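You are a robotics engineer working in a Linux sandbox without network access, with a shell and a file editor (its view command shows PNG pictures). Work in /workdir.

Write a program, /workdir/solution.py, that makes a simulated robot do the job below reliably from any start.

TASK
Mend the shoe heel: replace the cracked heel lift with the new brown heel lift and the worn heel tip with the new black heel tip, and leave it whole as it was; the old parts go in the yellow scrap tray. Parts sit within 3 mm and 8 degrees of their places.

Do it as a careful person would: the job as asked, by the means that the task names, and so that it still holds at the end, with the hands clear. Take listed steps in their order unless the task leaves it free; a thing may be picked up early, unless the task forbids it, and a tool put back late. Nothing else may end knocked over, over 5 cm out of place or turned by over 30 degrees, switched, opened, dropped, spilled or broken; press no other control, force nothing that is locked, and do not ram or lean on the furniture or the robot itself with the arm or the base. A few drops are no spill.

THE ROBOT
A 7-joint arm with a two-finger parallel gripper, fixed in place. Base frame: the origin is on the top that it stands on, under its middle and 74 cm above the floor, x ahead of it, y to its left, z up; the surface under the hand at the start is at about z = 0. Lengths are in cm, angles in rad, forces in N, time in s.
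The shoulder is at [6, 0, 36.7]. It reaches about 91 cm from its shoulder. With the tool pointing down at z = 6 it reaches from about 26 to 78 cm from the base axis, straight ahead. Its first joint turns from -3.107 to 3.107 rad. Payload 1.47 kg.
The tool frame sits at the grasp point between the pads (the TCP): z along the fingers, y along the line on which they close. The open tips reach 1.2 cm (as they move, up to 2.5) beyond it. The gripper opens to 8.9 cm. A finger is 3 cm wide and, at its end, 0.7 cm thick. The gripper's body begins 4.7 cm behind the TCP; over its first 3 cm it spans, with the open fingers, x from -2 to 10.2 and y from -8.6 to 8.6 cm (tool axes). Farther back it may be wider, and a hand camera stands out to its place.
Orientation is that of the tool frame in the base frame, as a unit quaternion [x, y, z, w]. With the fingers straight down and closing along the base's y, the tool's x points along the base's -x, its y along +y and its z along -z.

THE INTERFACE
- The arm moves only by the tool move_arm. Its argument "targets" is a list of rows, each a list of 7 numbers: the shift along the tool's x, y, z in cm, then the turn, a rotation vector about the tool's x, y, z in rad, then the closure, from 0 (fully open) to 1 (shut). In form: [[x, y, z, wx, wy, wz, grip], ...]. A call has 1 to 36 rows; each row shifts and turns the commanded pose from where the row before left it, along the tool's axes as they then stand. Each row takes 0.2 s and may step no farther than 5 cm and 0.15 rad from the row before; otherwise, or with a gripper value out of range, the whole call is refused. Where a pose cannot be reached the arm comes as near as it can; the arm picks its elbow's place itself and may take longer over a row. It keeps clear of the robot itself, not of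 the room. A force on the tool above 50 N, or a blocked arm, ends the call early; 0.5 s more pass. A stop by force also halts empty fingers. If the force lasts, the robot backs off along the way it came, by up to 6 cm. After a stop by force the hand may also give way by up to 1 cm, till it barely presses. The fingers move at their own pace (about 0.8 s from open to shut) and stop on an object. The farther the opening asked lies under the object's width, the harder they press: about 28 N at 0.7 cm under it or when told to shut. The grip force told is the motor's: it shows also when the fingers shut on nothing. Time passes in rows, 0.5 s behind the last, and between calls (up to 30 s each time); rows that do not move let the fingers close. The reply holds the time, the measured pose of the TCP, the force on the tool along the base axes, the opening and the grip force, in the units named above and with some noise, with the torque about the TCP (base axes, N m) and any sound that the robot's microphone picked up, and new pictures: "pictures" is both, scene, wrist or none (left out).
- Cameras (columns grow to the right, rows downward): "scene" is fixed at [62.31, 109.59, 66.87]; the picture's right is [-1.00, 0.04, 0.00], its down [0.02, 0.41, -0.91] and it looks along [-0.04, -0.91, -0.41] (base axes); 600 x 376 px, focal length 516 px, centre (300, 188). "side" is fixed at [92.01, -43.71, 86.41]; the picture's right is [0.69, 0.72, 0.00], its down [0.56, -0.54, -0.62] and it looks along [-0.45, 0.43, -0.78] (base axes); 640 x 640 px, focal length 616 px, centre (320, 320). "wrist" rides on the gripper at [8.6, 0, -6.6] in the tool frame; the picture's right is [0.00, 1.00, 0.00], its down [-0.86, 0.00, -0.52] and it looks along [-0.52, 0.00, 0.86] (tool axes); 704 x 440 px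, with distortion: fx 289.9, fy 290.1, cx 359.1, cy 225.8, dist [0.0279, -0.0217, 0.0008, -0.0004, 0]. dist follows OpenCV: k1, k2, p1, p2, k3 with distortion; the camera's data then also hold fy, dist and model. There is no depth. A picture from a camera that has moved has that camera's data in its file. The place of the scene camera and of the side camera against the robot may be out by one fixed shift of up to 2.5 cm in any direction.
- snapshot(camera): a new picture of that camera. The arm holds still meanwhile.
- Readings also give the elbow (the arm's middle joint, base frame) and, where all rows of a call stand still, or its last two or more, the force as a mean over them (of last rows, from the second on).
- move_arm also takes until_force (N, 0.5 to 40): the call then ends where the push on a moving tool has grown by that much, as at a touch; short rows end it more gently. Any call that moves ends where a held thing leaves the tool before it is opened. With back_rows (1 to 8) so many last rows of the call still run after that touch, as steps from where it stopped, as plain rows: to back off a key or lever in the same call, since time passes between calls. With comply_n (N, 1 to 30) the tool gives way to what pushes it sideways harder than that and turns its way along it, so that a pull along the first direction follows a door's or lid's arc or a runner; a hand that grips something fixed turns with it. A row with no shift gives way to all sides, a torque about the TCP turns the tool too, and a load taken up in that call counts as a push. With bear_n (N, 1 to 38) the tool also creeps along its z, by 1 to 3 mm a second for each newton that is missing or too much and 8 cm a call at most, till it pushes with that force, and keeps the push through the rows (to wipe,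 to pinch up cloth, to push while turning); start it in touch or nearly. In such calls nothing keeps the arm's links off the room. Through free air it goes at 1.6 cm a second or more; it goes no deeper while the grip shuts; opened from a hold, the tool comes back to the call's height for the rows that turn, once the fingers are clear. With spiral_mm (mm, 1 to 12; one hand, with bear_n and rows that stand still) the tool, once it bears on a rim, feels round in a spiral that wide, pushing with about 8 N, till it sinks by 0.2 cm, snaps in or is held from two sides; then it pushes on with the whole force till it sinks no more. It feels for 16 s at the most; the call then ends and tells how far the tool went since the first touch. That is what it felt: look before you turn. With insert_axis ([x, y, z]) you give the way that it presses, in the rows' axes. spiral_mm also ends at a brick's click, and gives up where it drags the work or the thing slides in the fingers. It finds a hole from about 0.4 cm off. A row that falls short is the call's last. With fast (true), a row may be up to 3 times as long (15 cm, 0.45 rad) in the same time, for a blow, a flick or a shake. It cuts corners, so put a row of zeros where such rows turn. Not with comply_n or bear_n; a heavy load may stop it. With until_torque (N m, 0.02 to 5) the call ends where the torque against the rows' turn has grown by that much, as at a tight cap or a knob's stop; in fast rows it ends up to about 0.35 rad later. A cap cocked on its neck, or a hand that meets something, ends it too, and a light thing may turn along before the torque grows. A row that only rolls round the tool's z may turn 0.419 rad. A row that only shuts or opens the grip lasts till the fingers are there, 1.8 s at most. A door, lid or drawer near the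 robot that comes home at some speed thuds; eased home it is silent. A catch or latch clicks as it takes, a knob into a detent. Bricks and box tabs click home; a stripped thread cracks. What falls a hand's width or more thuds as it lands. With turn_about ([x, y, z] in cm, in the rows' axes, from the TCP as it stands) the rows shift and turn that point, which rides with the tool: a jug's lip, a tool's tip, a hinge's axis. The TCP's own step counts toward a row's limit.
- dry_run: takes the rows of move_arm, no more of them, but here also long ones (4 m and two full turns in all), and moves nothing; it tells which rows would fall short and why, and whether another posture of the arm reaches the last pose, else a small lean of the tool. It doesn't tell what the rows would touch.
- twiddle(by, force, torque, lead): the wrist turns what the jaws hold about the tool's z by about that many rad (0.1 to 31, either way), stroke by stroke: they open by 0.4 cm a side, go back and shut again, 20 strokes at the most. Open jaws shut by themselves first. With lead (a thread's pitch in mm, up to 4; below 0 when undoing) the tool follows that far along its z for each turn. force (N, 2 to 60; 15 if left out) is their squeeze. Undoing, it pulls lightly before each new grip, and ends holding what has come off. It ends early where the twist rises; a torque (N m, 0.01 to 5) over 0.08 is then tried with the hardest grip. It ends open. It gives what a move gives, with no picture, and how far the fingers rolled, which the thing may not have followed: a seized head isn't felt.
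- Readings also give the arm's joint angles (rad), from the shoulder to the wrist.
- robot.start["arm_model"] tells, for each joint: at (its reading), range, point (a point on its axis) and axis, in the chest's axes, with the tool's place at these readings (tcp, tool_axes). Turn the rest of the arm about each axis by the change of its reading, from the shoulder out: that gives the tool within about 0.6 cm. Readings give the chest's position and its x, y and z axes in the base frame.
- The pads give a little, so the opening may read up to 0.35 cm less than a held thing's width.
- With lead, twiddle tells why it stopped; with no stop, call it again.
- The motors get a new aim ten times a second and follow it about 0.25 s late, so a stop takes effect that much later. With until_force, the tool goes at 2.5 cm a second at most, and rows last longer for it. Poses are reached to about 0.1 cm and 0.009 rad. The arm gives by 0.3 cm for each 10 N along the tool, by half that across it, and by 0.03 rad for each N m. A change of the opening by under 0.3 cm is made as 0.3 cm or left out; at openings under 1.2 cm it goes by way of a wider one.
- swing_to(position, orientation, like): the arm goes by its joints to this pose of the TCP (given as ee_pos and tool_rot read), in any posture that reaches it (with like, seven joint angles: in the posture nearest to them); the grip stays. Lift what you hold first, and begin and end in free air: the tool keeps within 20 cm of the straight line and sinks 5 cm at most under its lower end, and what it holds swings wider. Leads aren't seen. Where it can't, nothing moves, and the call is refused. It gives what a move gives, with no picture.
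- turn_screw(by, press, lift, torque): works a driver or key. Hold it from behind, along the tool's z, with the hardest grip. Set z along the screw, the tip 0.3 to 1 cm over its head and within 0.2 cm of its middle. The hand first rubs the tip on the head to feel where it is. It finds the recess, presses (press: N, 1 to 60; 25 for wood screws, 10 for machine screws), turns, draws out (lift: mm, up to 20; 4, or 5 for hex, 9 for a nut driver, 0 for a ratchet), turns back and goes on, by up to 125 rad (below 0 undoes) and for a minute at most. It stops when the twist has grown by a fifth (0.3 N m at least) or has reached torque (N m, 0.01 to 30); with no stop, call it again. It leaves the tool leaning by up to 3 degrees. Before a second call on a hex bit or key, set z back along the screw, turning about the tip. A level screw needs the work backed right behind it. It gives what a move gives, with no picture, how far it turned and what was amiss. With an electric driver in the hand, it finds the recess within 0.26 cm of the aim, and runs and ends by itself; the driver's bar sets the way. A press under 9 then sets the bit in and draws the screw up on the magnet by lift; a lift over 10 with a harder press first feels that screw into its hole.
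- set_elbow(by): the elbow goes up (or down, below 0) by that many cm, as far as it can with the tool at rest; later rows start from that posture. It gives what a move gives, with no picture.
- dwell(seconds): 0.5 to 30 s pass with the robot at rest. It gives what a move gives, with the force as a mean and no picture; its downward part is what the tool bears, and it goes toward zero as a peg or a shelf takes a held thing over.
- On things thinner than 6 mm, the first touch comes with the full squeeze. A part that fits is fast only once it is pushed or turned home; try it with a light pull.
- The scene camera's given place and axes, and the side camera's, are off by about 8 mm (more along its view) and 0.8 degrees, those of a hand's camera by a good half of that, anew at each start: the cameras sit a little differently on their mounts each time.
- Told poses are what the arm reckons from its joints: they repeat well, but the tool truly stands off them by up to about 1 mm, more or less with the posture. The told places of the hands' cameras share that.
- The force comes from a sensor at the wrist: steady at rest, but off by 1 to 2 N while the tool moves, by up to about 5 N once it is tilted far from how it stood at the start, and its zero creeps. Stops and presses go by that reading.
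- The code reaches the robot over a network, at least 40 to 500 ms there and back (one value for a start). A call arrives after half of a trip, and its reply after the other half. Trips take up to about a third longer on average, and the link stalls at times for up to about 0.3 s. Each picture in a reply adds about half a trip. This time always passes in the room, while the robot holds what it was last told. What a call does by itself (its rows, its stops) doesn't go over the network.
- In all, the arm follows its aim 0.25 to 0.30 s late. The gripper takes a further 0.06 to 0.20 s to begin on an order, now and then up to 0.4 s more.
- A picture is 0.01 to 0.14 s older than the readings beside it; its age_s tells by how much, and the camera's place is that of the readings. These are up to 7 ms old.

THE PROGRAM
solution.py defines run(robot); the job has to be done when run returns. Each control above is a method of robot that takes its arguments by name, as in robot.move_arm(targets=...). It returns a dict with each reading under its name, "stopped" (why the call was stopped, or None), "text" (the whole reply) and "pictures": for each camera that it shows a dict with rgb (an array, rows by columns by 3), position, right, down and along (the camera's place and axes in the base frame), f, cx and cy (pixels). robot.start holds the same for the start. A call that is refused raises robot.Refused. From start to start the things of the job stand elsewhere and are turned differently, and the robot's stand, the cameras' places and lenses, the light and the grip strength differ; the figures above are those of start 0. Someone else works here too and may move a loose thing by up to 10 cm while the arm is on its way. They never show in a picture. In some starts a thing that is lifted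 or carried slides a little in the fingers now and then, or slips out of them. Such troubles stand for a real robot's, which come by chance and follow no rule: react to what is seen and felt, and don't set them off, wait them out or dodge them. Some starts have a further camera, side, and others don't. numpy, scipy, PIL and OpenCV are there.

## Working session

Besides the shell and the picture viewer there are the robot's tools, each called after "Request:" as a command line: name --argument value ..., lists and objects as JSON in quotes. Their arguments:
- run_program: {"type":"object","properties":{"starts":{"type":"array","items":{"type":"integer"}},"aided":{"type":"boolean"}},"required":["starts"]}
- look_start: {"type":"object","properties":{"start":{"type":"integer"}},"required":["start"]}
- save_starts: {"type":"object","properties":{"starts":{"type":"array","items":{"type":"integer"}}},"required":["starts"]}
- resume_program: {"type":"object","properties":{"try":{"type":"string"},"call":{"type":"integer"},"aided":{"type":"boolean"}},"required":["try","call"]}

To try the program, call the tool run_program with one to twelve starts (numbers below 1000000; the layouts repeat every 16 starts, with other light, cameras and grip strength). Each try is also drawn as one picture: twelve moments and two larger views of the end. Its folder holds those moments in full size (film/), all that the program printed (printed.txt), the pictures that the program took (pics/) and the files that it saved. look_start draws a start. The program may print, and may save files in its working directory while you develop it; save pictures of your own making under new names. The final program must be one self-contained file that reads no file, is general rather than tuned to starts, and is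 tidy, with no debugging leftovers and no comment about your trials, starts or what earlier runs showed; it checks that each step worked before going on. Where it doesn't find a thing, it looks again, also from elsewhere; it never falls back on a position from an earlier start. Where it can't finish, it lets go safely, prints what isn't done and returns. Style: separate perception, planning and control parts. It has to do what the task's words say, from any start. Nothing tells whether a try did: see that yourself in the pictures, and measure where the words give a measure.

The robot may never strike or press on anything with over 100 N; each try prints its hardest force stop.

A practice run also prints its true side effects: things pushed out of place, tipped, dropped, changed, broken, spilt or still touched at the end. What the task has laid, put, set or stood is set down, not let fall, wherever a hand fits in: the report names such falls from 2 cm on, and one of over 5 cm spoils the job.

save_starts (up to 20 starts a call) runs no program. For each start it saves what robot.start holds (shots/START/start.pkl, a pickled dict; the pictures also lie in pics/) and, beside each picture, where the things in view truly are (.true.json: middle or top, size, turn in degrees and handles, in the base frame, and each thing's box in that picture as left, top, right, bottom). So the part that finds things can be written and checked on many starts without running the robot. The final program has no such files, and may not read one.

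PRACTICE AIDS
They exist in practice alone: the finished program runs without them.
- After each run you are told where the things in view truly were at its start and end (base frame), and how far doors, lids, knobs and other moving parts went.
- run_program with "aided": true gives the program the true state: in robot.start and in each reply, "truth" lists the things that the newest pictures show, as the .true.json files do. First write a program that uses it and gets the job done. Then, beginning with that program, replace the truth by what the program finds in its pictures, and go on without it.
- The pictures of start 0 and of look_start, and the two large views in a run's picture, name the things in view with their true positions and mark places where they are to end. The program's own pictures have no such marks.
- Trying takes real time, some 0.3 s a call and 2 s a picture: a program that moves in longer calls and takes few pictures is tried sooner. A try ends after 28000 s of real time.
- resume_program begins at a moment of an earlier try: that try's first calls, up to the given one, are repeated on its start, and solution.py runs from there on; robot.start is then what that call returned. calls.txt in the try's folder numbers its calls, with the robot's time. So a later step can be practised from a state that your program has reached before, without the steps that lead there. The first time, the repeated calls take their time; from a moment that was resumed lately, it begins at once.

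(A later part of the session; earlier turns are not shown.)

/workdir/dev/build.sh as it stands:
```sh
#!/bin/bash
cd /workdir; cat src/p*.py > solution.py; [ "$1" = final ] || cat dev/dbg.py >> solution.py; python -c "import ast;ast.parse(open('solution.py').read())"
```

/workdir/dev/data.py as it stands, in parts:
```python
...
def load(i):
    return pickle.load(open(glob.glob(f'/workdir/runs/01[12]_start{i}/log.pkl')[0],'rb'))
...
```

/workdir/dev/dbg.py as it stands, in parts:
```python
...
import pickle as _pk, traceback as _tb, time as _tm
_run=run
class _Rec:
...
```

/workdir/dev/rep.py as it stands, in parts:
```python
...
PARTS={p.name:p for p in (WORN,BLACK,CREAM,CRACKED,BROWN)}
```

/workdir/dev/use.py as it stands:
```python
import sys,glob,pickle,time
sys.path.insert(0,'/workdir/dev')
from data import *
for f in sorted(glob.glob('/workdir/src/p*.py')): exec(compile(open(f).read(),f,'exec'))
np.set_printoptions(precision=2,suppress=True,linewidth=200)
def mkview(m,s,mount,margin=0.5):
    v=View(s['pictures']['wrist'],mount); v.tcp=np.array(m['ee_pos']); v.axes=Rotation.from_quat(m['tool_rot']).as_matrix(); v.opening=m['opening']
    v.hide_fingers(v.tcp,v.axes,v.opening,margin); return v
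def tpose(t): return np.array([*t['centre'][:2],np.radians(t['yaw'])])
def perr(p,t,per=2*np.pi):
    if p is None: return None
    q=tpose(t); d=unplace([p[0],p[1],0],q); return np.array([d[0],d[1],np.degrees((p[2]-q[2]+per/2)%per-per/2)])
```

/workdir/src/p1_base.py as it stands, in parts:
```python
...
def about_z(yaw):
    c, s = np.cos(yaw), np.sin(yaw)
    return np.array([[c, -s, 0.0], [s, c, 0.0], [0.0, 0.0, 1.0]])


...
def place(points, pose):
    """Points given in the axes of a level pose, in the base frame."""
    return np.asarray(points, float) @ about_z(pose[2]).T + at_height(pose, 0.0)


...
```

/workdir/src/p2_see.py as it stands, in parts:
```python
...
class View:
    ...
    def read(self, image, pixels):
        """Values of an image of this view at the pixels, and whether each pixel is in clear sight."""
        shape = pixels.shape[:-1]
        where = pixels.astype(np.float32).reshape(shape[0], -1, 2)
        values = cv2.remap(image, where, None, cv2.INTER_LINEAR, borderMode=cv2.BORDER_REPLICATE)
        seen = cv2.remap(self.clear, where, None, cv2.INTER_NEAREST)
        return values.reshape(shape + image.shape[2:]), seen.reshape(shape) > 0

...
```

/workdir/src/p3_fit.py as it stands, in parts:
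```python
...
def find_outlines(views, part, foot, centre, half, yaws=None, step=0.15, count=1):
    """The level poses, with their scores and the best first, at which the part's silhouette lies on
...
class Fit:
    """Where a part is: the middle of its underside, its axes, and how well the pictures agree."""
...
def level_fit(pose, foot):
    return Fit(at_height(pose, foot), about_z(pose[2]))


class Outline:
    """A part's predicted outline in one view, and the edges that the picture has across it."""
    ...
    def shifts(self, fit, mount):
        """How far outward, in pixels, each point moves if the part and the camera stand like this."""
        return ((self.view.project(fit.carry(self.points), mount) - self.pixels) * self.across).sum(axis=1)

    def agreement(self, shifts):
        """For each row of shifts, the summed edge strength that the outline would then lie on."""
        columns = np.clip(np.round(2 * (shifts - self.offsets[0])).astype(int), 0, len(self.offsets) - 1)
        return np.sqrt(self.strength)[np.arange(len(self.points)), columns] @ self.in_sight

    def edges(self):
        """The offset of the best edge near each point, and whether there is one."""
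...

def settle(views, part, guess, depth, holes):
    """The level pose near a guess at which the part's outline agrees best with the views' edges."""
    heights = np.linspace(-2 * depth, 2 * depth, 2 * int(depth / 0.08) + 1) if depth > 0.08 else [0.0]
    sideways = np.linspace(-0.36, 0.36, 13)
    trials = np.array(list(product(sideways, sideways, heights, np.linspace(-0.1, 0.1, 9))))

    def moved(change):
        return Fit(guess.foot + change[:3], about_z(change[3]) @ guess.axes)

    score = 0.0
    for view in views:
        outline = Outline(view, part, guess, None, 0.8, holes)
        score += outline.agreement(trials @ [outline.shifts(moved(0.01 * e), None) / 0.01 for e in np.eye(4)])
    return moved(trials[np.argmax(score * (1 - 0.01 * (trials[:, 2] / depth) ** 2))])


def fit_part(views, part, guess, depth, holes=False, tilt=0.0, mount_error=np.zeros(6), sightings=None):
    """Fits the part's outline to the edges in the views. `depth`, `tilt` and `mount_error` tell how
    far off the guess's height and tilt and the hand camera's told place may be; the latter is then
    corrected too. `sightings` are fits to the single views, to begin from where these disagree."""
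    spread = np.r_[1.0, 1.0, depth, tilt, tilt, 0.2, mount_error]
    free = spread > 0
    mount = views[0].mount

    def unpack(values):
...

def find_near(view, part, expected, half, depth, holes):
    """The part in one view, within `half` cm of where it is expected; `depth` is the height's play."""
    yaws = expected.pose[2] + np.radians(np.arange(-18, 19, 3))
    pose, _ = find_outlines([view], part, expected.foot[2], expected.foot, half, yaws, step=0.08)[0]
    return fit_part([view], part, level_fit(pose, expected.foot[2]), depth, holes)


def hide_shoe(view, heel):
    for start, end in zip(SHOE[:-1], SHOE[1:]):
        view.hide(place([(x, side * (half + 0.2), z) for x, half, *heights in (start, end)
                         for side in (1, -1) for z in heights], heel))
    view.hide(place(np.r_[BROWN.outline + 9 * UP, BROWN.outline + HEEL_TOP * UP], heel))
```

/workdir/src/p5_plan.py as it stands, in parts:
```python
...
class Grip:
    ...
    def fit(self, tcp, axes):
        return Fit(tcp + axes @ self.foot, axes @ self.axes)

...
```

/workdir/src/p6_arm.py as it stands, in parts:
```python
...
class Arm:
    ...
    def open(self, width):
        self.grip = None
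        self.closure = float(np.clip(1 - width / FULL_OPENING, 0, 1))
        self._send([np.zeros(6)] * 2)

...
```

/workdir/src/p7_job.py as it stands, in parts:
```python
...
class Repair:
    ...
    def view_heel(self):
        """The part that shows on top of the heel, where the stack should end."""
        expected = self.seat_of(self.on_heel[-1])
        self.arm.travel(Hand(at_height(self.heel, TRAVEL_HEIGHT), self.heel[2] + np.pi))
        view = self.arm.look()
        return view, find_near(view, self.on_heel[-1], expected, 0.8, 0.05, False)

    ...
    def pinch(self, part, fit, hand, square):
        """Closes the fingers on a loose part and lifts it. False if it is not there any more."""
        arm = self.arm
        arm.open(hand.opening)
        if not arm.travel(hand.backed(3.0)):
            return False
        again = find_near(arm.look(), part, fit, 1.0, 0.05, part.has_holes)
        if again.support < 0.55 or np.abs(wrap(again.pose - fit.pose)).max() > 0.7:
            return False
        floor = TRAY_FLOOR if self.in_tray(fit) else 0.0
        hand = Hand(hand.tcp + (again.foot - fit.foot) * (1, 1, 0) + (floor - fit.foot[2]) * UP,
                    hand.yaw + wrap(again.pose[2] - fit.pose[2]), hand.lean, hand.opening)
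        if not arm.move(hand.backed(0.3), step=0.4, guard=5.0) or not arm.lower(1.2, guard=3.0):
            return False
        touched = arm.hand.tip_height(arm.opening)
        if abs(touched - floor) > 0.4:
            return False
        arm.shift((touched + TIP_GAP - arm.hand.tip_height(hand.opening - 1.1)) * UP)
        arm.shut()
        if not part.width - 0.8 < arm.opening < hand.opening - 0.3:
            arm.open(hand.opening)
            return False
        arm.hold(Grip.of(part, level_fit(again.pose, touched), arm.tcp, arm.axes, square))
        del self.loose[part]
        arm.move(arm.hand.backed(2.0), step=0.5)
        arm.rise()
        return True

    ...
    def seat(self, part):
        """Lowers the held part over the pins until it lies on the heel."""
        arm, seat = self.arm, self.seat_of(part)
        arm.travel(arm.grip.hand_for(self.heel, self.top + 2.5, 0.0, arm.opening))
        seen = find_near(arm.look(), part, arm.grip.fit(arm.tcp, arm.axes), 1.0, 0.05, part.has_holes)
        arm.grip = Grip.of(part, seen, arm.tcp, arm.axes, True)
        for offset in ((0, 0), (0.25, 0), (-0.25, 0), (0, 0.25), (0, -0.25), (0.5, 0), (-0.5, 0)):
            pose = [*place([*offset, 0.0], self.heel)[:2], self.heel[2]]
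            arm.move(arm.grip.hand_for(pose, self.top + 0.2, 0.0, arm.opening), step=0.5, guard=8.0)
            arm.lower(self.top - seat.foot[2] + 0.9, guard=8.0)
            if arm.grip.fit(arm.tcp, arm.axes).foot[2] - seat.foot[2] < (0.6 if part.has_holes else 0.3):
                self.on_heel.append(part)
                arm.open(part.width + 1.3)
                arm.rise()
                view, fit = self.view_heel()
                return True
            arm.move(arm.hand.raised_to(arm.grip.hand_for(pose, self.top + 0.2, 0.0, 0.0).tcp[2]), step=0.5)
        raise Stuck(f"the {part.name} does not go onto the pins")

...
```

View /workdir/view/a.png

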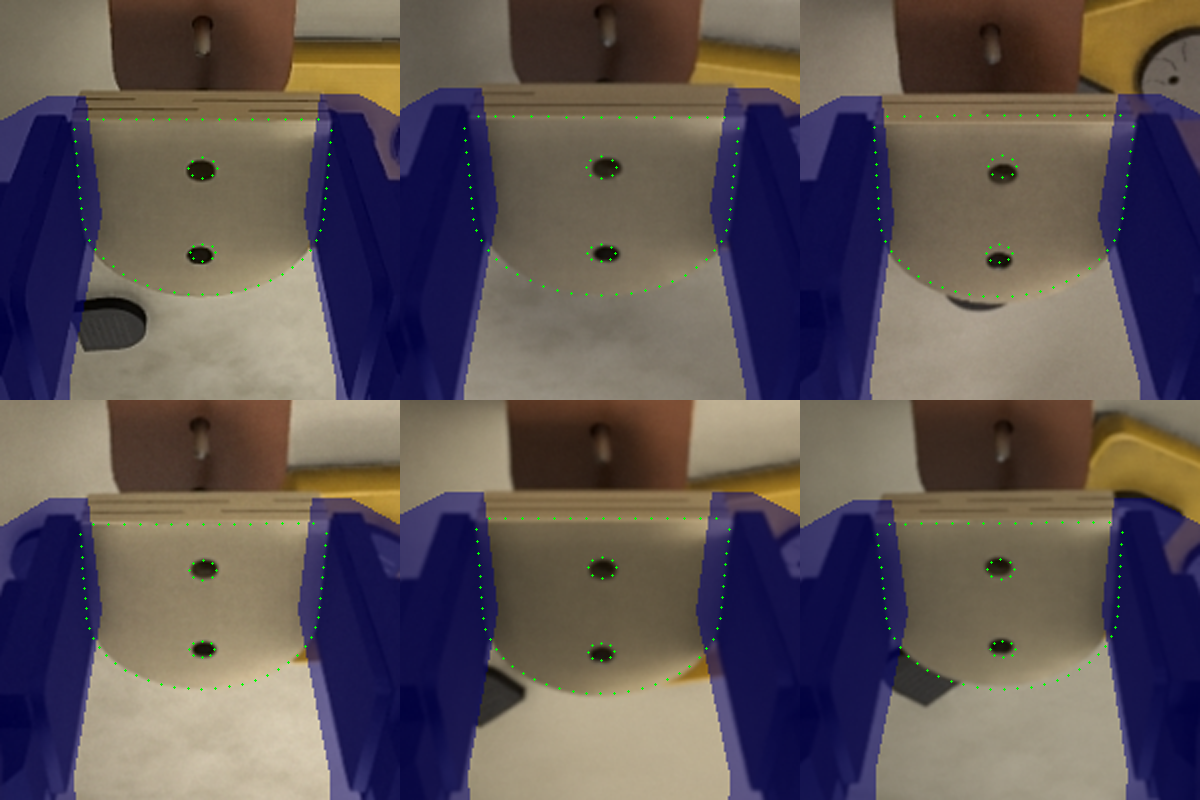

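```bash
cd /workdir && python - <<'E'
s=open('src/p3_fit.py').read()
a=s.index('def settle('); b=s.index('def fit_part(')
s=s[:a]+'''def settle(views, part, guess, depth, holes, play=0.36, swing=0.1):
    """The level pose near a guess at which the part's outline agrees best with the views' edges."""
    heights = np.linspace(-2 * depth, 2 * depth, 2 * int(depth / 0.08) + 1) if depth > 0.08 else [0.0]
    sideways = np.linspace(-play, play, 2 * round(play / 0.06) + 1)
    turns = np.linspace(-swing, swing, 2 * round(swing / 0.025) + 1)
    trials = np.array(list(product(sideways, sideways, heights, turns)))

    def moved(change):
        return Fit(guess.foot + change[:3], about_z(change[3]) @ guess.axes)

    score = 0.0
    for view in views:
        outline = Outline(view, part, guess, None, play + 4.4 * swing, holes)
        score += outline.agreement(trials @ [outline.shifts(moved(0.01 * e), None) / 0.01 for e in np.eye(4)])
    return moved(trials[np.argmax(score * (1 - 0.01 * (trials[:, 2] / depth) ** 2))])


'''+s[b:]
a=s.index('def find_near('); b=s.index('def hide_shoe(')
s=s[:a]+'''def find_near(view, part, expected, half, holes):
    """The part in one view, at the height where it is expected and within `half` cm of that place."""
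    yaws = expected.pose[2] + np.radians(np.arange(-18, 19, 3))
    pose, _ = find_outlines([view], part, expected.foot[2], expected.foot, half, yaws, step=0.08)[0]
    guesses = [Fit(expected.foot + ahead * expected.axes[:, 0], expected.axes) for ahead in (0.0, -0.6, 0.6)]
    fits = [fit_part([view], part, guess, 0.05, holes) for guess in guesses + [level_fit(pose, expected.foot[2])]]
    return max(fits, key=lambda fit: fit.support)


'''+s[b:]
open('src/p3_fit.py','w').write(s)
E
git -C /workdir status >/dev/null 2>&1 || echo nogit
python - <<'E'
s=open('/workdir/src/p3_fit.py').read()
s=s.replace("def settle(views, part, guess, depth, holes, play=0.36, swing=0.1):","def settle(views, part, guess, depth, holes):")
s=s.replace('''    sideways = np.linspace(-play, play, 2 * round(play / 0.06) + 1)
    turns = np.linspace(-swing, swing, 2 * round(swing / 0.025) + 1)
    trials = np.array(list(product(sideways, sideways, heights, turns)))
''','''    sideways = np.linspace(-0.36, 0.36, 13)
    trials = np.array(list(product(sideways, sideways, heights, np.linspace(-0.1, 0.1, 9))))
''').replace("play + 4.4 * swing","0.8")
open('/workdir/src/p3_fit.py','w').write(s)
E
cd dev; cat > t19.py <<'E'
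from rep import *
rng=np.random.default_rng(0)
for st,name,foot,axes,t,m,s,c in pickle.load(open('held.pkl','rb')):
    p=PARTS[name]; v=mkview(m,s,c['mount'],0.15); exp=Fit(foot,axes); t0=time.time(); f=find_near(v,p,exp,1.0,p.has_holes); dt=time.time()-t0
    E=[]
    for i in range(4):
        g=Fit(foot+axes@[rng.uniform(-.9,.9),rng.uniform(-.1,.1),0],about_z(rng.uniform(-.08,.08))@axes); h=find_near(v,p,g,1.0,p.has_holes); E.append(np.hypot(*(h.foot-f.foot)[:2]))
    print(st,name[:5],'exp',perr(exp.pose,t),'fit',perr(f.pose,t),f'dz {f.foot[2]+.45-t["centre"][2]:.2f} tilt {t["tilt"]} s {f.support:.2f} {dt:.2f}s',np.round(E,2))
E
python t19.py
```

```text
nogit
32 brown exp [-0.06  0.08  0.2 ] fit [ 0.05 -0.02  0.2 ] dz -0.06 tilt 0 s 1.00 0.08s [0. 0. 0. 0.]
32 cream exp [-0.01  0.06  0.6 ] fit [-0.01 -0.01 -0.2 ] dz 0.02 tilt 0 s 1.00 0.08s [0.01 0.   0.   0.  ]
32 black exp [-0.04  0.15  0.3 ] fit [ 0.04 -0.09  0.44] dz -0.05 tilt 0 s 0.87 0.08s [0.12 0.02 0.02 0.01]
33 brown exp [-0.1   0.07  0.1 ] fit [ 0.01 -0.01  0.11] dz -0.08 tilt 0 s 0.98 0.08s [0. 0. 0. 0.]
33 cream exp [-0.07  0.04 -0.1 ] fit [-0.11 -0.04  0.73] dz -0.11 tilt 0 s 1.00 0.08s [0.05 0.   0.   0.  ]
33 black exp [-0.04 -0.1   0.2 ] fit [-0.01 -0.15 -0.31] dz -0.10 tilt 0 s 0.87 0.08s [0.01 0.   0.01 0.03]
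34 brown exp [-0.06  0.   -0.8 ] fit [-0.09 -0.05 -0.61] dz -0.09 tilt 0 s 0.94 0.08s [0.   0.01 0.   0.  ]
34 cream exp [-0.09 -0.04  0.3 ] fit [-0.14 -0.11  0.23] dz 0.03 tilt 0 s 0.83 0.08s [0.   0.   0.   0.02]
34 black exp [ 0.06 -0.05 -0.8 ] fit [-0.03 -0.19 -0.53] dz -0.08 tilt 0 s 0.87 0.08s [0.03 0.03 0.03 0.01]
35 brown exp [-0.02 -0.09  0.3 ] fit [ 0.04 -0.    0.42] dz -0.03 tilt 1 s 1.00 0.08s [0. 0. 0. 0.]
35 cream exp [-0.11  0.    0.4 ] fit [-0.15  0.1   0.27] dz 0.02 tilt 0 s 0.65 0.08s [0. 0. 0. 0.]
36 brown exp [-0.02  0.01 -0.3 ] fit [ 0.04 -0.06 -0.57] dz -0.08 tilt 0 s 0.98 0.09s [0. 0. 0. 0.]
36 cream exp [-0.11 -0.01 -0.1 ] fit [-0.11 -0.06 -1.35] dz 0.02 tilt 0 s 0.79 0.08s [0.01 0.   0.01 0.01]
36 black exp [-0.01 -0.06  0.  ] fit [-0.06 -0.2   0.04] dz 0.01 tilt 0 s 0.83 0.08s [0.01 0.09 0.25 0.25]
37 brown exp [-0.02  0.05 -0.1 ] fit [ 0.07  0.   -0.05] dz -0.04 tilt 0 s 0.94 0.08s [0. 0. 0. 0.]
37 cream exp [-0.18 -0.03  0.4 ] fit [ 0.02 -0.07 -0.41] dz -0.03 tilt 0 s 0.77 0.08s [0. 0. 0. 0.]
37 black exp [ 0.16 -0.05 -0.1 ] fit [ 0.13 -0.09  0.14] dz -0.11 tilt 0 s 0.83 0.08s [0.04 0.05 0.05 0.01]
38 brown exp [-0.09 -0.08 -0.5 ] fit [-0.05 -0.04 -0.16] dz -0.01 tilt 0 s 1.00 0.08s [0. 0. 0. 0.]
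38 cream exp [-0.16  0.04  0.2 ] fit [-0.    0.04  0.74] dz -0.10 tilt 0 s 1.00 0.08s [0. 0. 0. 0.]
38 black exp [ 0.13  0.04 -0.6 ] fit [-0.02  0.14 -0.07] dz -0.09 tilt 0 s 0.84 0.08s [0.01 0.01 0.01 0.01]
39 brown exp [-0.29 -0.07  0.4 ] fit [0.02 0.02 0.17] dz -0.04 tilt 0 s 1.00 0.08s [0. 0. 0. 0.]
39 cream exp [-0.13 -0.   -0.6 ] fit [ 0.08  0.   -0.68] dz -0.02 tilt 0 s 0.85 0.08s [0.   0.01 0.   0.  ]
40 brown exp [-0.06 -0.13  0.2 ] fit [-0.04  0.08  0.87] dz -0.05 tilt 0 s 1.00 0.08s [0. 0. 0. 0.]
40 cream exp [-0.05 -0.    0.1 ] fit [-0.15  0.03  1.  ] dz 0.10 tilt 0 s 0.70 0.08s [0.01 0.   0.01 0.02]
41 brown exp [0.06 0.   0.5 ] fit [0.12 0.1  0.83] dz -0.07 tilt 0 s 0.96 0.08s [0. 0. 0. 0.]
41 cream exp [0.02 0.05 0.5 ] fit [0.11 0.07 0.67] dz 0.00 tilt 0 s 0.85 0.08s [0. 0. 0. 0.]
41 black exp [-0.02 -0.07 -0.4 ] fit [0.14 0.16 0.35] dz -0.03 tilt 0 s 0.87 0.08s [0.02 0.01 0.03 0.02]
42 brown exp [ 0.09 -0.12  0.4 ] fit [ 0.09 -0.22  0.5 ] dz 0.02 tilt 0 s 0.88 0.10s [0. 0. 0. 0.]
42 cream exp [ 0.03 -0.16 -0.6 ] fit [-0.08 -0.24 -0.88] dz 0.06 tilt 0 s 0.77 0.08s [0. 0. 0. 0.]
42 black exp [ 0.11 -0.15  0.4 ] fit [ 0.06 -0.03  0.3 ] dz -0.02 tilt 0 s 0.80 0.08s [0.28 0.   0.37 0.37]
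43 brown exp [ 0.1  -0.07 -0.1 ] fit [ 0.12 -0.1  -0.  ] dz -0.12 tilt 0 s 0.98 0.08s [0.01 0.   0.   0.  ]
43 cream exp [ 0.07 -0.07  0.7 ] fit [ 0.09 -0.14  1.18] dz -0.04 tilt 0 s 0.91 0.08s [0.   0.   0.01 0.11]
43 black exp [ 0.14 -0.1   0.  ] fit [ 0.14 -0.14 -0.06] dz -0.12 tilt 0 s 0.83 0.08s [0.17 0.05 0.17 0.17]
```

```bash
cd /workdir/dev; cat > moved.py <<'E'
import pickle,glob,sys,numpy as np
for path in sorted(glob.glob('/workdir/runs/'+sys.argv[1])):
    try: st,calls=pickle.load(open(path+'/calls.pkl','rb'))
    except Exception: continue
    T={t['name']:(0,t) for t in st.get('truth',[])}; out=[]; held=-1
    for k,(n,kw,r) in enumerate(calls):
        if r.get('stopped') and 'on the row' not in r['stopped']: out.append(f"{k+1} STOP {r['stopped'][:60]}")
        for l in r.get('text','').splitlines():
            if l.startswith('heard') and 'pop' not in l and 'snap' not in l: out.append(f'{k+1} {l}')
        if n!='snapshot': continue
        for t in r.get('truth',[]):
            if t['name'] in T and 'centre' in t:
                k0,o=T[t['name']]; d=np.hypot(*(np.array(t['centre'])-o['centre'])[:2])
                grabbed=any(c[2].get('gripper_force',0)>5 and c[2].get('opening',0)>3 for c in calls[k0:k])
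                if d>0.5 and (not grabbed or t['name'] in('yellow scrap tray','leaflet')): out.append(f"{k0}-{k+1} {t['name']} moved {d:.1f}")
            T[t['name']]=(k+1,t)
    print(path.split('/')[-1],out)
E
python moved.py '01[45]*'; grep -c . ../runs/015_start35/notes.txt; sed -n '/transfer  brown/,/seat  brown/p' ../runs/015_start35/notes.txt | cut -c1-220
```

```text
014_start17 []
014_start18 []
014_start19 []
014_start21 []
014_start22 []
014_start23 ['104 STOP stopped in row 2: the held thing left the tool; the commande']
014_start24 []
014_start25 []
014_start27 []
014_start29 []
014_start30 ['142-142 leaflet moved 18.4', '142-151 leaflet moved 18.4']
014_start31 []
015_start32 []
015_start33 []
015_start34 []
015_start35 ['119-124 brown heel lift moved 6.8']
015_start36 ['139-143 black heel tip moved 6.9', '143-147 black heel tip moved 0.9']
015_start37 []
015_start38 ['95-99 brown heel lift moved 5.2']
015_start39 ['139-139 leaflet moved 12.4', '139-148 leaflet moved 12.4']
015_start40 ['140-140 leaflet moved 23.5', '140-149 leaflet moved 23.5']
015_start41 []
015_start42 ['96-100 brown heel lift moved 9.3']
015_start43 []
124
[95 t203] transfer  brown seat
[95 t203]  pick_up  brown True
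[95 t203]   locate  brown
[99 t214]    find_parts -> {brown:Fit([ 58.3  -11.73   0.  ] 93.4 s0.92 v1.00)}
[99 t214]   locate -> Fit([ 58.3  -11.73   0.  ] 93.4 s0.92 v1.00)
[99 t214]   plan_grasp -> (Hand([ 57.8  -11.76   2.44] 183 0), False)
[99 t214]   pinch  brown Fit([ 58.3  -11.73   0.  ] 93.4 s0.92 v1.00) Hand([ 57.8  -11.76   2.44] 183 0) False
[103 t225]    find_near -> Fit([ 5.832e+01 -1.168e+01 -4.000e-02] 93.5 s0.93 v1.00) brown exp Fit([ 58.3  -11.73   0.  ] 93.4 s0.92 v1.00) truth [58.3, -11.6, 0.5] 93.0 0
[105 t230]    lower -> True tcp [57.77, -11.64, 2.08] F [-0.4, 0.1, 0.6]
[109 t237]   pinch -> True
[109 t237]   park  brown
[109 t237]    set_down  Hand([34.31 10.1   2.46] 154 0) 0.00
[113 t259]     lower -> True tcp [34.18, 10.01, 2.45] F [0.2, 0.2, 0.0]
[116 t265]    set_down -> True
[116 t265]   park -> True
[116 t265]   locate  brown
[119 t268]    find_parts -> {brown:Fit([34.57  9.81  0.09] 64.6 s0.94 v1.00), cream:Fit([44.59 17.88  0.09] 114.7 s1.00 v1.00)}
[119 t268]   locate -> Fit([34.57  9.81  0.09] 64.6 s0.94 v1.00)
[119 t268]   plan_grasp -> (Hand([34.27  9.17  2.57] 245 0), True)
[119 t268]   pinch  brown Fit([34.57  9.81  0.09] 64.6 s0.94 v1.00) Hand([34.27  9.17  2.57] 245 0) True
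[124 t285]    find_near -> Fit([35.85 10.82  0.09] 69.7 s0.14 v1.00) brown exp Fit([34.57  9.81  0.09] 64.6 s0.94 v1.00) truth [37.6, 15.9, 0.5] 65.0 0
[124 t285]   pinch -> False
[124 t285]   locate  brown
[129 t298]    find_parts -> {brown:Fit([37.6  15.85  0.05] 65.3 s1.00 v1.00), cream:Fit([44.63 17.86  0.09] 114.8 s1.00 v1.00)}
[129 t298]   locate -> Fit([37.6  15.85  0.05] 65.3 s1.00 v1.00)
[129 t298]   plan_grasp -> (Hand([37.31 15.21  2.53] 245 0), True)
[129 t298]   pinch  brown Fit([37.6  15.85  0.05] 65.3 s1.00 v1.00) Hand([37.31 15.21  2.53] 245 0) True
[134 t316]    find_near -> Fit([ 3.764e+01  1.586e+01 -1.000e-02] 65.0 s0.97 v1.00) brown exp Fit([37.6  15.85  0.05] 65.3 s1.00 v1.00) truth [37.6, 15.9, 0.5] 65.0 0
[136 t321]    lower -> True tcp [37.26, 15.24, 2.06] F [0.0, 0.4, 0.2]
[140 t328]   pinch -> True
[140 t328]  seat  brown
```

```bash
cd /workdir/dev; sed -n '/transfer  brown/,$p' ../runs/014_start23/notes.txt | cut -c1-200 | head -30; python - <<'E'
import pickle,numpy as np
st,calls=pickle.load(open('/workdir/runs/014_start23/calls.pkl','rb'))
for k in range(99,109):
    n,kw,r=calls[k]; print(k+1,n,len(kw.get('targets',[])),kw.get('until_force'),kw.get('targets',[[0]])[-1][-1],r.get('ee_pos'),r.get('opening'),r.get('gripper_force'),r.get('wrist_force'),r.get('stopped'),[(t['centre'],t['tilt']) for t in r.get('truth',[]) if 'brown' in t['name']])
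st,calls=pickle.load(open('/workdir/runs/015_start39/calls.pkl','rb'))
print([t for t in calls[138][2]['truth'] if t['name']=='leaflet'])
E
```

```text
[91 t172] transfer  brown seat
[91 t172]  pick_up  brown True
[91 t172]   locate  brown
[94 t180]    find_parts -> {brown:Fit([ 56.93 -35.28   0.19] -80.8 s0.74 v1.00)}
[96 t182]    find_parts -> {brown:Fit([ 56.88 -35.28   0.13] -80.5 s0.75 v1.00), black:Fit([ 49.74 -36.14   0.12] -47.1 s0.68 v0.68)}
[96 t182]   locate -> Fit([ 56.88 -35.28   0.13] -80.5 s0.75 v1.00)
[96 t182]   plan_grasp -> (Hand([ 57.26 -34.73   2.7 ] 30 -10), False)
[96 t182]   pinch  brown Fit([ 56.88 -35.28   0.13] -80.5 s0.75 v1.00) Hand([ 57.26 -34.73   2.7 ] 30 -10) False
[100 t192]    find_near -> Fit([ 57.06 -35.09   0.23] -82.6 s0.58 v1.00) brown exp Fit([ 56.88 -35.28   0.13] -80.5 s0.75 v1.00) truth [56.8, -35.3, 0.5] -81.0 0
[102 t197]    lower -> True tcp [57.51, -34.58, 2.15] F [0.2, 0.1, 0.1]
[105 t202]   pinch -> False
[105 t202]   locate  brown
[109 t208]    find_parts -> {brown:Fit([ 57.06 -35.53   0.13] -80.6 s0.88 v1.00), black:Fit([ 49.79 -36.16   0.14] -47.3 s0.71 v0.68)}
[109 t208]   locate -> Fit([ 57.06 -35.53   0.13] -80.6 s0.88 v1.00)
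[109 t208]   plan_grasp -> (Hand([ 57.44 -34.98   2.7 ] 29 -10), False)
[109 t208]   pinch  brown Fit([ 57.06 -35.53   0.13] -80.6 s0.88 v1.00) Hand([ 57.44 -34.98   2.7 ] 29 -10) False
[113 t217]    find_near -> Fit([ 57.23 -35.36   0.24] -82.2 s0.53 v1.00) brown exp Fit([ 57.06 -35.53   0.13] -80.6 s0.88 v1.00) truth [56.9, -35.6, 0.5] -81.0 0
[113 t217]   pinch -> False
[113 t217]   locate  brown
[117 t223]    find_parts -> {brown:Fit([ 57.05 -35.53   0.15] -80.6 s0.81 v1.00)}
[117 t223]   locate -> Fit([ 57.05 -35.53   0.15] -80.6 s0.81 v1.00)
[117 t223]   plan_grasp -> (Hand([ 57.43 -34.99   2.72] 29 -10), False)
[117 t223]   pinch  brown Fit([ 57.05 -35.53   0.15] -80.6 s0.81 v1.00) Hand([ 57.43 -34.99   2.72] 29 -10) False
[121 t232]    find_near -> Fit([ 57.24 -35.38   0.22] -83.4 s0.53 v1.00) brown exp Fit([ 57.05 -35.53   0.15] -80.6 s0.81 v1.00) truth [56.9, -35.6, 0.5] -81.0 0
[121 t232]   pinch -> False
[121 t232]   locate  brown
[125 t238]    find_parts -> {brown:Fit([ 57.06 -35.53   0.15] -80.7 s0.78 v1.00)}
[125 t238]   locate -> Fit([ 57.06 -35.53   0.15] -80.7 s0.78 v1.00)
[125 t238]   plan_grasp -> (Hand([ 57.44 -34.99   2.71] 29 -10), False)
[125 t238]   pinch  brown Fit([ 57.06 -35.53   0.15] -80.7 s0.78 v1.00) Hand([ 57.44 -34.99   2.71] 29 -10) False
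100 snapshot 0 None 0 None None None None None [([56.8, -35.3, 0.5], 0)]
101 move_arm 9 5.0 0.23979115882750413 [57.55, -34.49, 2.93] 6.79 0.1 [0.3, 0.0, 0.0] None [([56.8, -35.3, 0.5], 0)]
102 move_arm 13 3.0 0.23979115882750413 [57.51, -34.58, 2.15] 6.79 0.1 [0.2, 0.1, 0.1] stopped in row 10: the force on the tool changed by as much as was asked; the commanded pose now lies on the row's line, as far along as the tool got [([56.8, -35.3, 0.5], 0)]
103 move_arm 2 None 0.23979115882750413 [57.45, -34.52, 2.59] 6.79 0.0 [0.2, 0.4, -0.2] None [([56.8, -35.3, 0.5], 0)]
104 move_arm 2 None 1.0 [57.89, -34.58, 3.55] 0.0 22.4 [0.2, 0.2, -0.1] stopped in row 2: the held thing left the tool; the commanded pose is now the measured one [([57.1, -35.9, 0.5], 0)]
105 move_arm 2 None 0.23979115882750413 [57.92, -34.61, 3.6] 6.76 0.0 [0.1, 0.2, -0.1] None [([56.9, -35.6, 0.5], 0)]
106 move_arm 9 None 0.23979115882750413 [60.14, -33.34, 19.11] 6.76 0.1 [0.3, -0.1, 0.0] None [([56.9, -35.6, 0.5], 0)]
107 move_arm 2 None 0.0 [60.12, -33.35, 19.08] 8.87 0.1 [0.2, -0.1, 0.0] None [([56.9, -35.6, 0.5], 0)]
108 move_arm 4 None 0.0 [57.59, -34.62, 19.07] 8.87 0.1 [-0.1, 0.1, 0.3] None [([56.9, -35.6, 0.5], 0)]
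109 snapshot 0 None 0 None None None None None [([56.9, -35.6, 0.5], 0)]
[{'name': 'leaflet', 'centre': [24.8, -64.7, 13.3], 'size': [42.0, 19.3, 26.5], 'yaw': 120.0, 'tilt': 0, 'foot_top_z': [0.0, 26.5]}, {'name': 'leaflet', 'centre': [37.2, -65.3, -24.2], 'size': [42.0, 19.3, 26.5], 'yaw': 135.0, 'tilt': 0, 'foot_top_z': [-37.5, -11.0]}]
```

```bash
cd /workdir && sed -i 's/find_near(view, self.on_heel\[-1\], expected, 0.8, 0.05, False)/find_near(view, self.on_heel[-1], expected, 0.8, False)/; s/find_near(arm.look(), part, fit, 1.0, 0.05, part.has_holes)/find_near(arm.look(), part, fit, 1.0, part.has_holes)/; s/find_near(arm.look(), part, arm.grip.fit(arm.tcp, arm.axes), 1.0, 0.05, part.has_holes)/find_near(arm.look(), part, arm.grip.fit(arm.tcp, arm.axes), 1.0, part.has_holes)/' src/p7_job.py && grep -n find_near src/p7_job.py && sed -i 's/^_run=run/_run=run; np.set_printoptions(suppress=True,linewidth=200)/' dev/dbg.py && dev/build.sh
```

```text
174:        return view, find_near(view, self.on_heel[-1], expected, 0.8, False)
234:        again = find_near(arm.look(), part, fit, 1.0, part.has_holes)
294:        seen = find_near(arm.look(), part, arm.grip.fit(arm.tcp, arm.axes), 1.0, part.has_holes)
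```

Request:
run_program --starts '[44,45,46,47,48,49,50,51,52,53,55,56]' --aided true

```text
start 44: the program ran to its end; ended at 402 s after 192 calls; force stops 0; side effects: none; picture: runs/016_start44/film.png
truly, at the start (base frame, cm): beige heel lift middle [71.3, -4.9, 10.1], turned 135.0 degrees; brown heel lift middle [59.5, 17.5, 0.5], turned -77.0 degrees; cream heel lift middle [71.4, -4.9, 11.9], turned 135.0 degrees; black heel tip middle [63.6, -18.9, 0.5], turned 114.0 degrees; cracked heel lift middle [71.3, -4.9, 11.0], turned 135.0 degrees; worn heel tip middle [71.4, -4.9, 12.8], turned 135.0 degrees; heel scrap top [53.7, 0.8, 0.4], turned 147.0 degrees; leaflet middle [36.4, -23.0, 13.3], turned 124.0 degrees; yellow scrap tray middle [53.7, 0.8, 1.3], turned 147.0 degrees
truly, at the end (base frame, cm): beige heel lift middle [71.3, -4.9, 10.1], turned 135.0 degrees; brown heel lift middle [71.4, -5.0, 11.0], turned 135.0 degrees; cream heel lift middle [71.3, -4.9, 11.9], turned 135.0 degrees; black heel tip middle [71.4, -4.9, 12.8], turned 134.0 degrees; cracked heel lift middle [52.1, -2.1, 0.9], turned 42.0 degrees; worn heel tip middle [56.1, 3.9, 0.9], turned 27.0 degrees; heel scrap top [53.7, 0.8, 0.4], turned 147.0 degrees; yellow scrap tray middle [53.7, 0.8, 1.3], turned 147.0 degrees; leaflet middle [36.4, -23.0, 13.3], turned 124.0 degrees
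The heel is mended.
calls 192 time 402.0

start 45: the program ran to its end; ended at 452 s after 217 calls; force stops 0; side effects: none; picture: runs/016_start45/film.png
truly, at the start (base frame, cm): beige heel lift middle [64.3, -4.9, 10.1], turned 135.0 degrees; brown heel lift middle [40.7, 7.1, 0.5], turned 109.0 degrees; cream heel lift middle [64.3, -4.9, 11.9], turned 135.0 degrees; black heel tip middle [60.5, 4.4, 0.5], turned 115.0 degrees; cracked heel lift middle [64.3, -4.9, 11.0], turned 135.0 degrees; worn heel tip middle [64.3, -4.9, 12.8], turned 135.0 degrees; heel scrap top [49.4, -7.2, 0.4], turned 119.0 degrees
truly, at the end (base frame, cm): beige heel lift middle [64.3, -4.9, 10.1], turned 135.0 degrees; brown heel lift middle [64.3, -4.8, 11.0], turned 135.0 degrees; cream heel lift middle [64.3, -4.9, 11.9], turned 134.0 degrees; black heel tip middle [64.3, -4.9, 12.8], turned 134.0 degrees; cracked heel lift middle [46.8, -8.8, 0.9], turned 14.0 degrees; worn heel tip middle [53.1, -5.4, 0.9], turned 14.0 degrees; heel scrap top [49.4, -7.2, 0.4], turned 119.0 degrees; yellow scrap tray middle [49.4, -7.2, 1.3], turned 119.0 degrees; leaflet middle [40.7, -36.0, 13.3], turned 151.0 degrees
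The heel is mended.
calls 217 time 451.7

start 46: the program ran to its end; ended at 517 s after 216 calls; force stops 0; side effects: none; picture: runs/016_start46/film.png
truly, at the start (base frame, cm): beige heel lift middle [67.8, -1.3, 10.1], turned 135.0 degrees; brown heel lift middle [77.8, 3.5, 0.5], turned -120.0 degrees; cream heel lift middle [67.8, -1.3, 11.9], turned 135.0 degrees; black heel tip middle [45.5, 19.7, 0.5], turned 69.0 degrees; cracked heel lift middle [67.8, -1.3, 11.0], turned 135.0 degrees; worn heel tip middle [67.8, -1.4, 12.8], turned 135.0 degrees; heel scrap top [56.5, -0.8, 0.4], turned 172.0 degrees; leaflet middle [41.3, -23.3, 13.3], turned 123.0 degrees; yellow scrap tray middle [56.5, -0.8, 1.3], turned 172.0 degrees
truly, at the end (base frame, cm): beige heel lift middle [67.8, -1.4, 10.1], turned 135.0 degrees; brown heel lift middle [67.8, -1.3, 11.0], turned 135.0 degrees; cream heel lift middle [67.8, -1.3, 11.9], turned 136.0 degrees; black heel tip middle [67.8, -1.4, 12.8], turned 135.0 degrees; cracked heel lift middle [57.3, 2.5, 0.9], turned -84.0 degrees; worn heel tip middle [56.2, -4.6, 0.9], turned -54.0 degrees; heel scrap top [56.5, -0.8, 0.4], turned 172.0 degrees; yellow scrap tray middle [56.5, -0.8, 1.3], turned 172.0 degrees; leaflet middle [41.3, -23.3, 13.3], turned 123.0 degrees
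The heel is mended.
calls 216 time 516.5

start 47: the program ran to its end; ended at 341 s after 163 calls; force stops 0; side effects: heel new lift on the floor; picture: runs/016_start47/film.png
truly, at the start (base frame, cm): beige heel lift middle [58.9, 17.0, 10.1], turned 180.0 degrees; brown heel lift middle [71.8, 24.7, 0.5], turned 91.0 degrees; cream heel lift middle [58.9, 17.0, 11.9], turned 180.0 degrees; black heel tip middle [52.6, 25.1, 0.5], turned -6.0 degrees; cracked heel lift middle [58.9, 17.0, 11.0], turned 180.0 degrees; worn heel tip middle [58.9, 17.0, 12.8], turned 180.0 degrees; heel scrap top [42.8, 7.8, 0.4], turned 161.0 degrees
truly, at the end (base frame, cm): beige heel lift middle [58.9, 16.9, 10.1], turned -180.0 degrees; brown heel lift middle [74.2, 67.0, -72.9], turned -138.0 degrees; cream heel lift middle [58.7, 1.8, 0.5], turned -178.0 degrees; black heel tip middle [52.6, 25.1, 0.5], turned -6.0 degrees; cracked heel lift middle [42.1, 4.5, 0.9], turned 56.0 degrees; worn heel tip middle [44.5, 11.3, 0.9], turned 41.0 degrees; heel scrap top [42.8, 7.8, 0.4], turned 161.0 degrees; yellow scrap tray middle [42.8, 7.8, 1.3], turned 161.0 degrees
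the brown heel lift slipped out of the fingers
Stopped: there is no free place for the brown heel lift. Not done: fit the brown heel lift; put the cream heel lift back; fit the black heel tip; press the tip home; check the heel and the tray.
calls 163 time 341.1

start 48: the program ran to its end; ended at 371 s after 185 calls; force stops 0; side effects: none; picture: runs/016_start48/film.png
truly, at the start (base frame, cm): beige heel lift middle [57.2, -4.9, 10.1], turned 135.0 degrees; brown heel lift middle [57.0, 5.2, 0.5], turned -22.0 degrees; cream heel lift middle [57.2, -4.9, 11.9], turned 135.0 degrees; black heel tip middle [40.9, 20.0, 0.5], turned -127.0 degrees; cracked heel lift middle [57.2, -4.9, 11.0], turned 135.0 degrees; worn heel tip middle [57.2, -4.9, 12.8], turned 135.0 degrees; heel scrap top [41.5, -3.0, 0.4], turned 135.0 degrees; leaflet middle [31.4, -36.1, 13.3], turned 122.0 degrees; yellow scrap tray middle [41.5, -3.0, 1.3], turned 135.0 degrees
truly, at the end (base frame, cm): beige heel lift middle [57.2, -4.9, 10.1], turned 135.0 degrees; brown heel lift middle [57.3, -4.9, 11.0], turned 135.0 degrees; cream heel lift middle [57.2, -4.9, 11.9], turned 135.0 degrees; black heel tip middle [57.2, -4.9, 12.8], turned 135.0 degrees; cracked heel lift middle [39.3, -5.6, 0.9], turned 28.0 degrees; worn heel tip middle [44.4, -0.7, 0.9], turned 15.0 degrees; heel scrap top [41.5, -3.0, 0.4], turned 135.0 degrees; yellow scrap tray middle [41.5, -3.0, 1.3], turned 135.0 degrees; leaflet middle [31.4, -36.1, 13.3], turned 122.0 degrees
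The heel is mended.
calls 185 time 371.1

start 49: the program ran to its end; ended at 423 s after 221 calls; force stops 0; side effects: none; picture: runs/016_start49/film.png
truly, at the start (base frame, cm): beige heel lift middle [64.3, -12.0, 10.1], turned 135.0 degrees; brown heel lift middle [54.4, -4.0, 0.5], turned -142.0 degrees; cream heel lift middle [64.3, -12.0, 11.9], turned 135.0 degrees; black heel tip middle [44.0, -3.2, 0.5], turned 158.0 degrees; cracked heel lift middle [64.3, -12.0, 11.0], turned 135.0 degrees; worn heel tip middle [64.3, -12.0, 12.8], turned 135.0 degrees; heel scrap top [51.5, -24.6, 0.4], turned 108.0 degrees; leaflet middle [29.8, -36.9, 13.3], turned 138.0 degrees; yellow scrap tray middle [51.5, -24.6, 1.3], turned 108.0 degrees
truly, at the end (base frame, cm): beige heel lift middle [64.3, -11.9, 10.1], turned 135.0 degrees; brown heel lift middle [64.3, -12.0, 11.0], turned 135.0 degrees; cream heel lift middle [64.3, -12.0, 11.9], turned 135.0 degrees; black heel tip middle [64.3, -12.0, 12.8], turned 135.0 degrees; cracked heel lift middle [48.3, -25.5, 0.9], turned 33.0 degrees; worn heel tip middle [55.1, -23.2, 0.9], turned 48.0 degrees; heel scrap top [51.5, -24.6, 0.4], turned 108.0 degrees; yellow scrap tray middle [51.5, -24.6, 1.3], turned 108.0 degrees; leaflet middle [29.8, -36.9, 13.3], turned 138.0 degrees
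The heel is mended.
calls 221 time 423.1

start 50: the program ran to its end; ended at 439 s after 209 calls; force stops 0; side effects: none; picture: runs/016_start50/film.png
truly, at the start (base frame, cm): beige heel lift middle [67.8, -1.3, 10.1], turned 135.0 degrees; brown heel lift middle [64.7, -15.0, 0.5], turned -101.0 degrees; cream heel lift middle [67.8, -1.3, 11.9], turned 135.0 degrees; black heel tip middle [56.0, 20.8, 0.5], turned -16.0 degrees; cracked heel lift middle [67.8, -1.3, 11.0], turned 135.0 degrees; worn heel tip middle [67.8, -1.4, 12.8], turned 135.0 degrees; heel scrap top [58.7, 1.7, 0.4], turned 134.0 degrees
truly, at the end (base frame, cm): beige heel lift middle [67.8, -1.4, 10.1], turned 135.0 degrees; brown heel lift middle [67.8, -1.4, 11.0], turned 135.0 degrees; cream heel lift middle [67.7, -1.3, 11.9], turned 135.0 degrees; black heel tip middle [67.8, -1.4, 12.8], turned 135.0 degrees; cracked heel lift middle [61.6, 4.0, 0.9], turned -46.0 degrees; worn heel tip middle [56.4, -1.0, 0.9], turned 29.0 degrees; heel scrap top [58.7, 1.7, 0.4], turned 134.0 degrees; yellow scrap tray middle [58.7, 1.7, 1.3], turned 134.0 degrees; leaflet middle [53.3, -33.4, 13.3], turned 137.0 degrees
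The heel is mended.
calls 209 time 439.2

start 51: the program ran to its end; ended at 390 s after 196 calls; force stops 0; side effects: none; picture: runs/016_start51/film.png
truly, at the start (base frame, cm): beige heel lift middle [64.3, -4.9, 10.1], turned 135.0 degrees; brown heel lift middle [58.3, -11.6, 0.5], turned 93.0 degrees; cream heel lift middle [64.3, -4.9, 11.9], turned 135.0 degrees; black heel tip middle [57.7, 12.2, 0.5], turned 74.0 degrees; cracked heel lift middle [64.3, -4.9, 11.0], turned 135.0 degrees; worn heel tip middle [64.3, -4.9, 12.8], turned 135.0 degrees; heel scrap top [48.7, -0.2, 0.4], turned 126.0 degrees
truly, at the end (base frame, cm): beige heel lift middle [64.3, -4.9, 10.1], turned 135.0 degrees; brown heel lift middle [64.3, -4.9, 11.0], turned 134.0 degrees; cream heel lift middle [64.2, -4.9, 11.9], turned 135.0 degrees; black heel tip middle [64.3, -4.9, 12.8], turned 135.0 degrees; cracked heel lift middle [46.2, -2.3, 0.9], turned 21.0 degrees; worn heel tip middle [52.1, 1.7, 0.9], turned -9.0 degrees; heel scrap top [48.7, -0.2, 0.4], turned 126.0 degrees; yellow scrap tray middle [48.7, -0.2, 1.3], turned 126.0 degrees; leaflet middle [46.5, -38.5, 13.3], turned 144.0 degrees
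The heel is mended.
calls 196 time 390.2

start 52: the program ran to its end; ended at 432 s after 182 calls; force stops 0; side effects: none; picture: runs/016_start52/film.png
truly, at the start (base frame, cm): beige heel lift middle [67.8, -1.3, 10.1], turned 135.0 degrees; brown heel lift middle [61.6, 13.3, 0.5], turned 98.0 degrees; cream heel lift middle [67.8, -1.3, 11.9], turned 135.0 degrees; black heel tip middle [52.3, 23.2, 0.5], turned 94.0 degrees; cracked heel lift middle [67.8, -1.3, 11.0], turned 135.0 degrees; worn heel tip middle [67.8, -1.4, 12.8], turned 135.0 degrees; heel scrap top [51.0, 1.0, 0.4], turned 119.0 degrees; leaflet middle [42.4, -24.5, 13.3], turned 127.0 degrees; yellow scrap tray middle [51.0, 1.0, 1.3], turned 119.0 degrees
truly, at the end (base frame, cm): beige heel lift middle [67.8, -1.4, 10.1], turned 135.0 degrees; brown heel lift middle [67.8, -1.4, 11.0], turned 134.0 degrees; cream heel lift middle [67.8, -1.4, 11.9], turned 135.0 degrees; black heel tip middle [60.4, -14.6, 0.5], turned 120.0 degrees; cracked heel lift middle [48.1, -1.0, 0.9], turned -135.0 degrees; worn heel tip middle [54.5, 2.6, 0.9], turned -15.0 degrees; heel scrap top [51.0, 1.0, 0.4], turned 119.0 degrees; leaflet middle [42.4, -24.5, 13.3], turned 127.0 degrees; yellow scrap tray middle [51.0, 1.0, 1.3], turned 119.0 degrees
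Stopped: the black heel tip does not go onto the pins. Not done: fit the black heel tip; press the tip home; check the heel and the tray.
calls 182 time 431.8

start 53: the program ran to its end; ended at 513 s after 217 calls; force stops 0; side effects: none; picture: runs/016_start53/film.png
truly, at the start (base frame, cm): beige heel lift middle [64.3, -4.9, 10.1], turned 135.0 degrees; brown heel lift middle [59.8, 10.3, 0.5], turned -12.0 degrees; cream heel lift middle [64.3, -4.9, 11.9], turned 135.0 degrees; black heel tip middle [68.6, 1.9, 0.5], turned 6.0 degrees; cracked heel lift middle [64.3, -4.9, 11.0], turned 135.0 degrees; worn heel tip middle [64.3, -4.9, 12.8], turned 135.0 degrees; heel scrap top [50.6, -2.4, 0.4], turned 139.0 degrees; leaflet middle [38.9, -32.2, 13.3], turned 118.0 degrees
truly, at the end (base frame, cm): beige heel lift middle [64.3, -4.9, 10.1], turned 135.0 degrees; brown heel lift middle [64.4, -4.9, 11.0], turned 135.0 degrees; cream heel lift middle [64.3, -4.9, 11.9], turned 135.0 degrees; black heel tip middle [64.3, -4.9, 12.8], turned 135.0 degrees; cracked heel lift middle [48.6, -5.2, 0.9], turned 34.0 degrees; worn heel tip middle [53.3, 0.2, 0.9], turned 20.0 degrees; heel scrap top [50.6, -2.4, 0.4], turned 139.0 degrees; yellow scrap tray middle [50.6, -2.4, 1.3], turned 139.0 degrees; leaflet middle [38.9, -32.2, 13.3], turned 118.0 degrees
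The heel is mended.
calls 217 time 513.1

start 55: the program ran to its end; ended at 613 s after 310 calls; force stops 0; side effects: none; picture: runs/016_start55/film.png
truly, at the start (base frame, cm): beige heel lift middle [46.6, -36.7, 10.1], turned 135.0 degrees; brown heel lift middle [56.8, -35.3, 0.5], turned -81.0 degrees; cream heel lift middle [46.6, -36.7, 11.9], turned 135.0 degrees; black heel tip middle [30.3, -20.4, 0.5], turned 107.0 degrees; cracked heel lift middle [46.6, -36.7, 11.0], turned 135.0 degrees; worn heel tip middle [46.6, -36.7, 12.8], turned 135.0 degrees; heel scrap top [35.1, -36.1, 0.4], turned 152.0 degrees
truly, at the end (base frame, cm): beige heel lift middle [46.7, -36.7, 10.1], turned 135.0 degrees; brown heel lift middle [46.7, -36.7, 11.0], turned 135.0 degrees; cream heel lift middle [46.7, -36.7, 11.9], turned 136.0 degrees; black heel tip middle [46.6, -36.7, 12.8], turned 134.0 degrees; cracked heel lift middle [34.0, -39.1, 0.9], turned 47.0 degrees; worn heel tip middle [37.4, -32.8, 0.9], turned 17.0 degrees; heel scrap top [35.1, -36.2, 0.4], turned 152.0 degrees; yellow scrap tray middle [35.1, -36.2, 1.3], turned 152.0 degrees; leaflet middle [24.8, -64.7, 13.3], turned 120.0 degrees
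The heel is mended.
calls 310 time 612.9

start 56: the program ran to its end; ended at 447 s after 205 calls; force stops 0; side effects: none; picture: runs/016_start56/film.png
truly, at the start (base frame, cm): beige heel lift middle [42.0, -43.9, 10.1], turned 90.0 degrees; brown heel lift middle [48.7, -40.6, 0.5], turned -62.0 degrees; cream heel lift middle [42.0, -43.9, 11.9], turned 90.0 degrees; black heel tip middle [50.2, -29.1, 0.5], turned -48.0 degrees; cracked heel lift middle [42.0, -43.9, 11.0], turned 90.0 degrees; worn heel tip middle [42.0, -43.9, 12.8], turned 90.0 degrees; heel scrap top [29.1, -29.4, 0.4], turned 92.0 degrees; yellow scrap tray middle [29.1, -29.4, 1.3], turned 92.0 degrees
truly, at the end (base frame, cm): beige heel lift middle [42.0, -43.9, 10.1], turned 89.0 degrees; brown heel lift middle [42.1, -43.9, 11.0], turned 90.0 degrees; cream heel lift middle [42.1, -43.8, 11.9], turned 91.0 degrees; black heel tip middle [42.0, -43.9, 12.8], turned 89.0 degrees; cracked heel lift middle [25.8, -29.9, 0.9], turned -13.0 degrees; worn heel tip middle [32.9, -29.6, 0.9], turned -27.0 degrees; heel scrap top [29.1, -29.5, 0.4], turned 92.0 degrees; yellow scrap tray middle [29.1, -29.5, 1.3], turned 92.0 degrees; leaflet middle [0.5, -39.2, 13.3], turned 74.0 degrees
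The heel is mended.
calls 205 time 446.4
```

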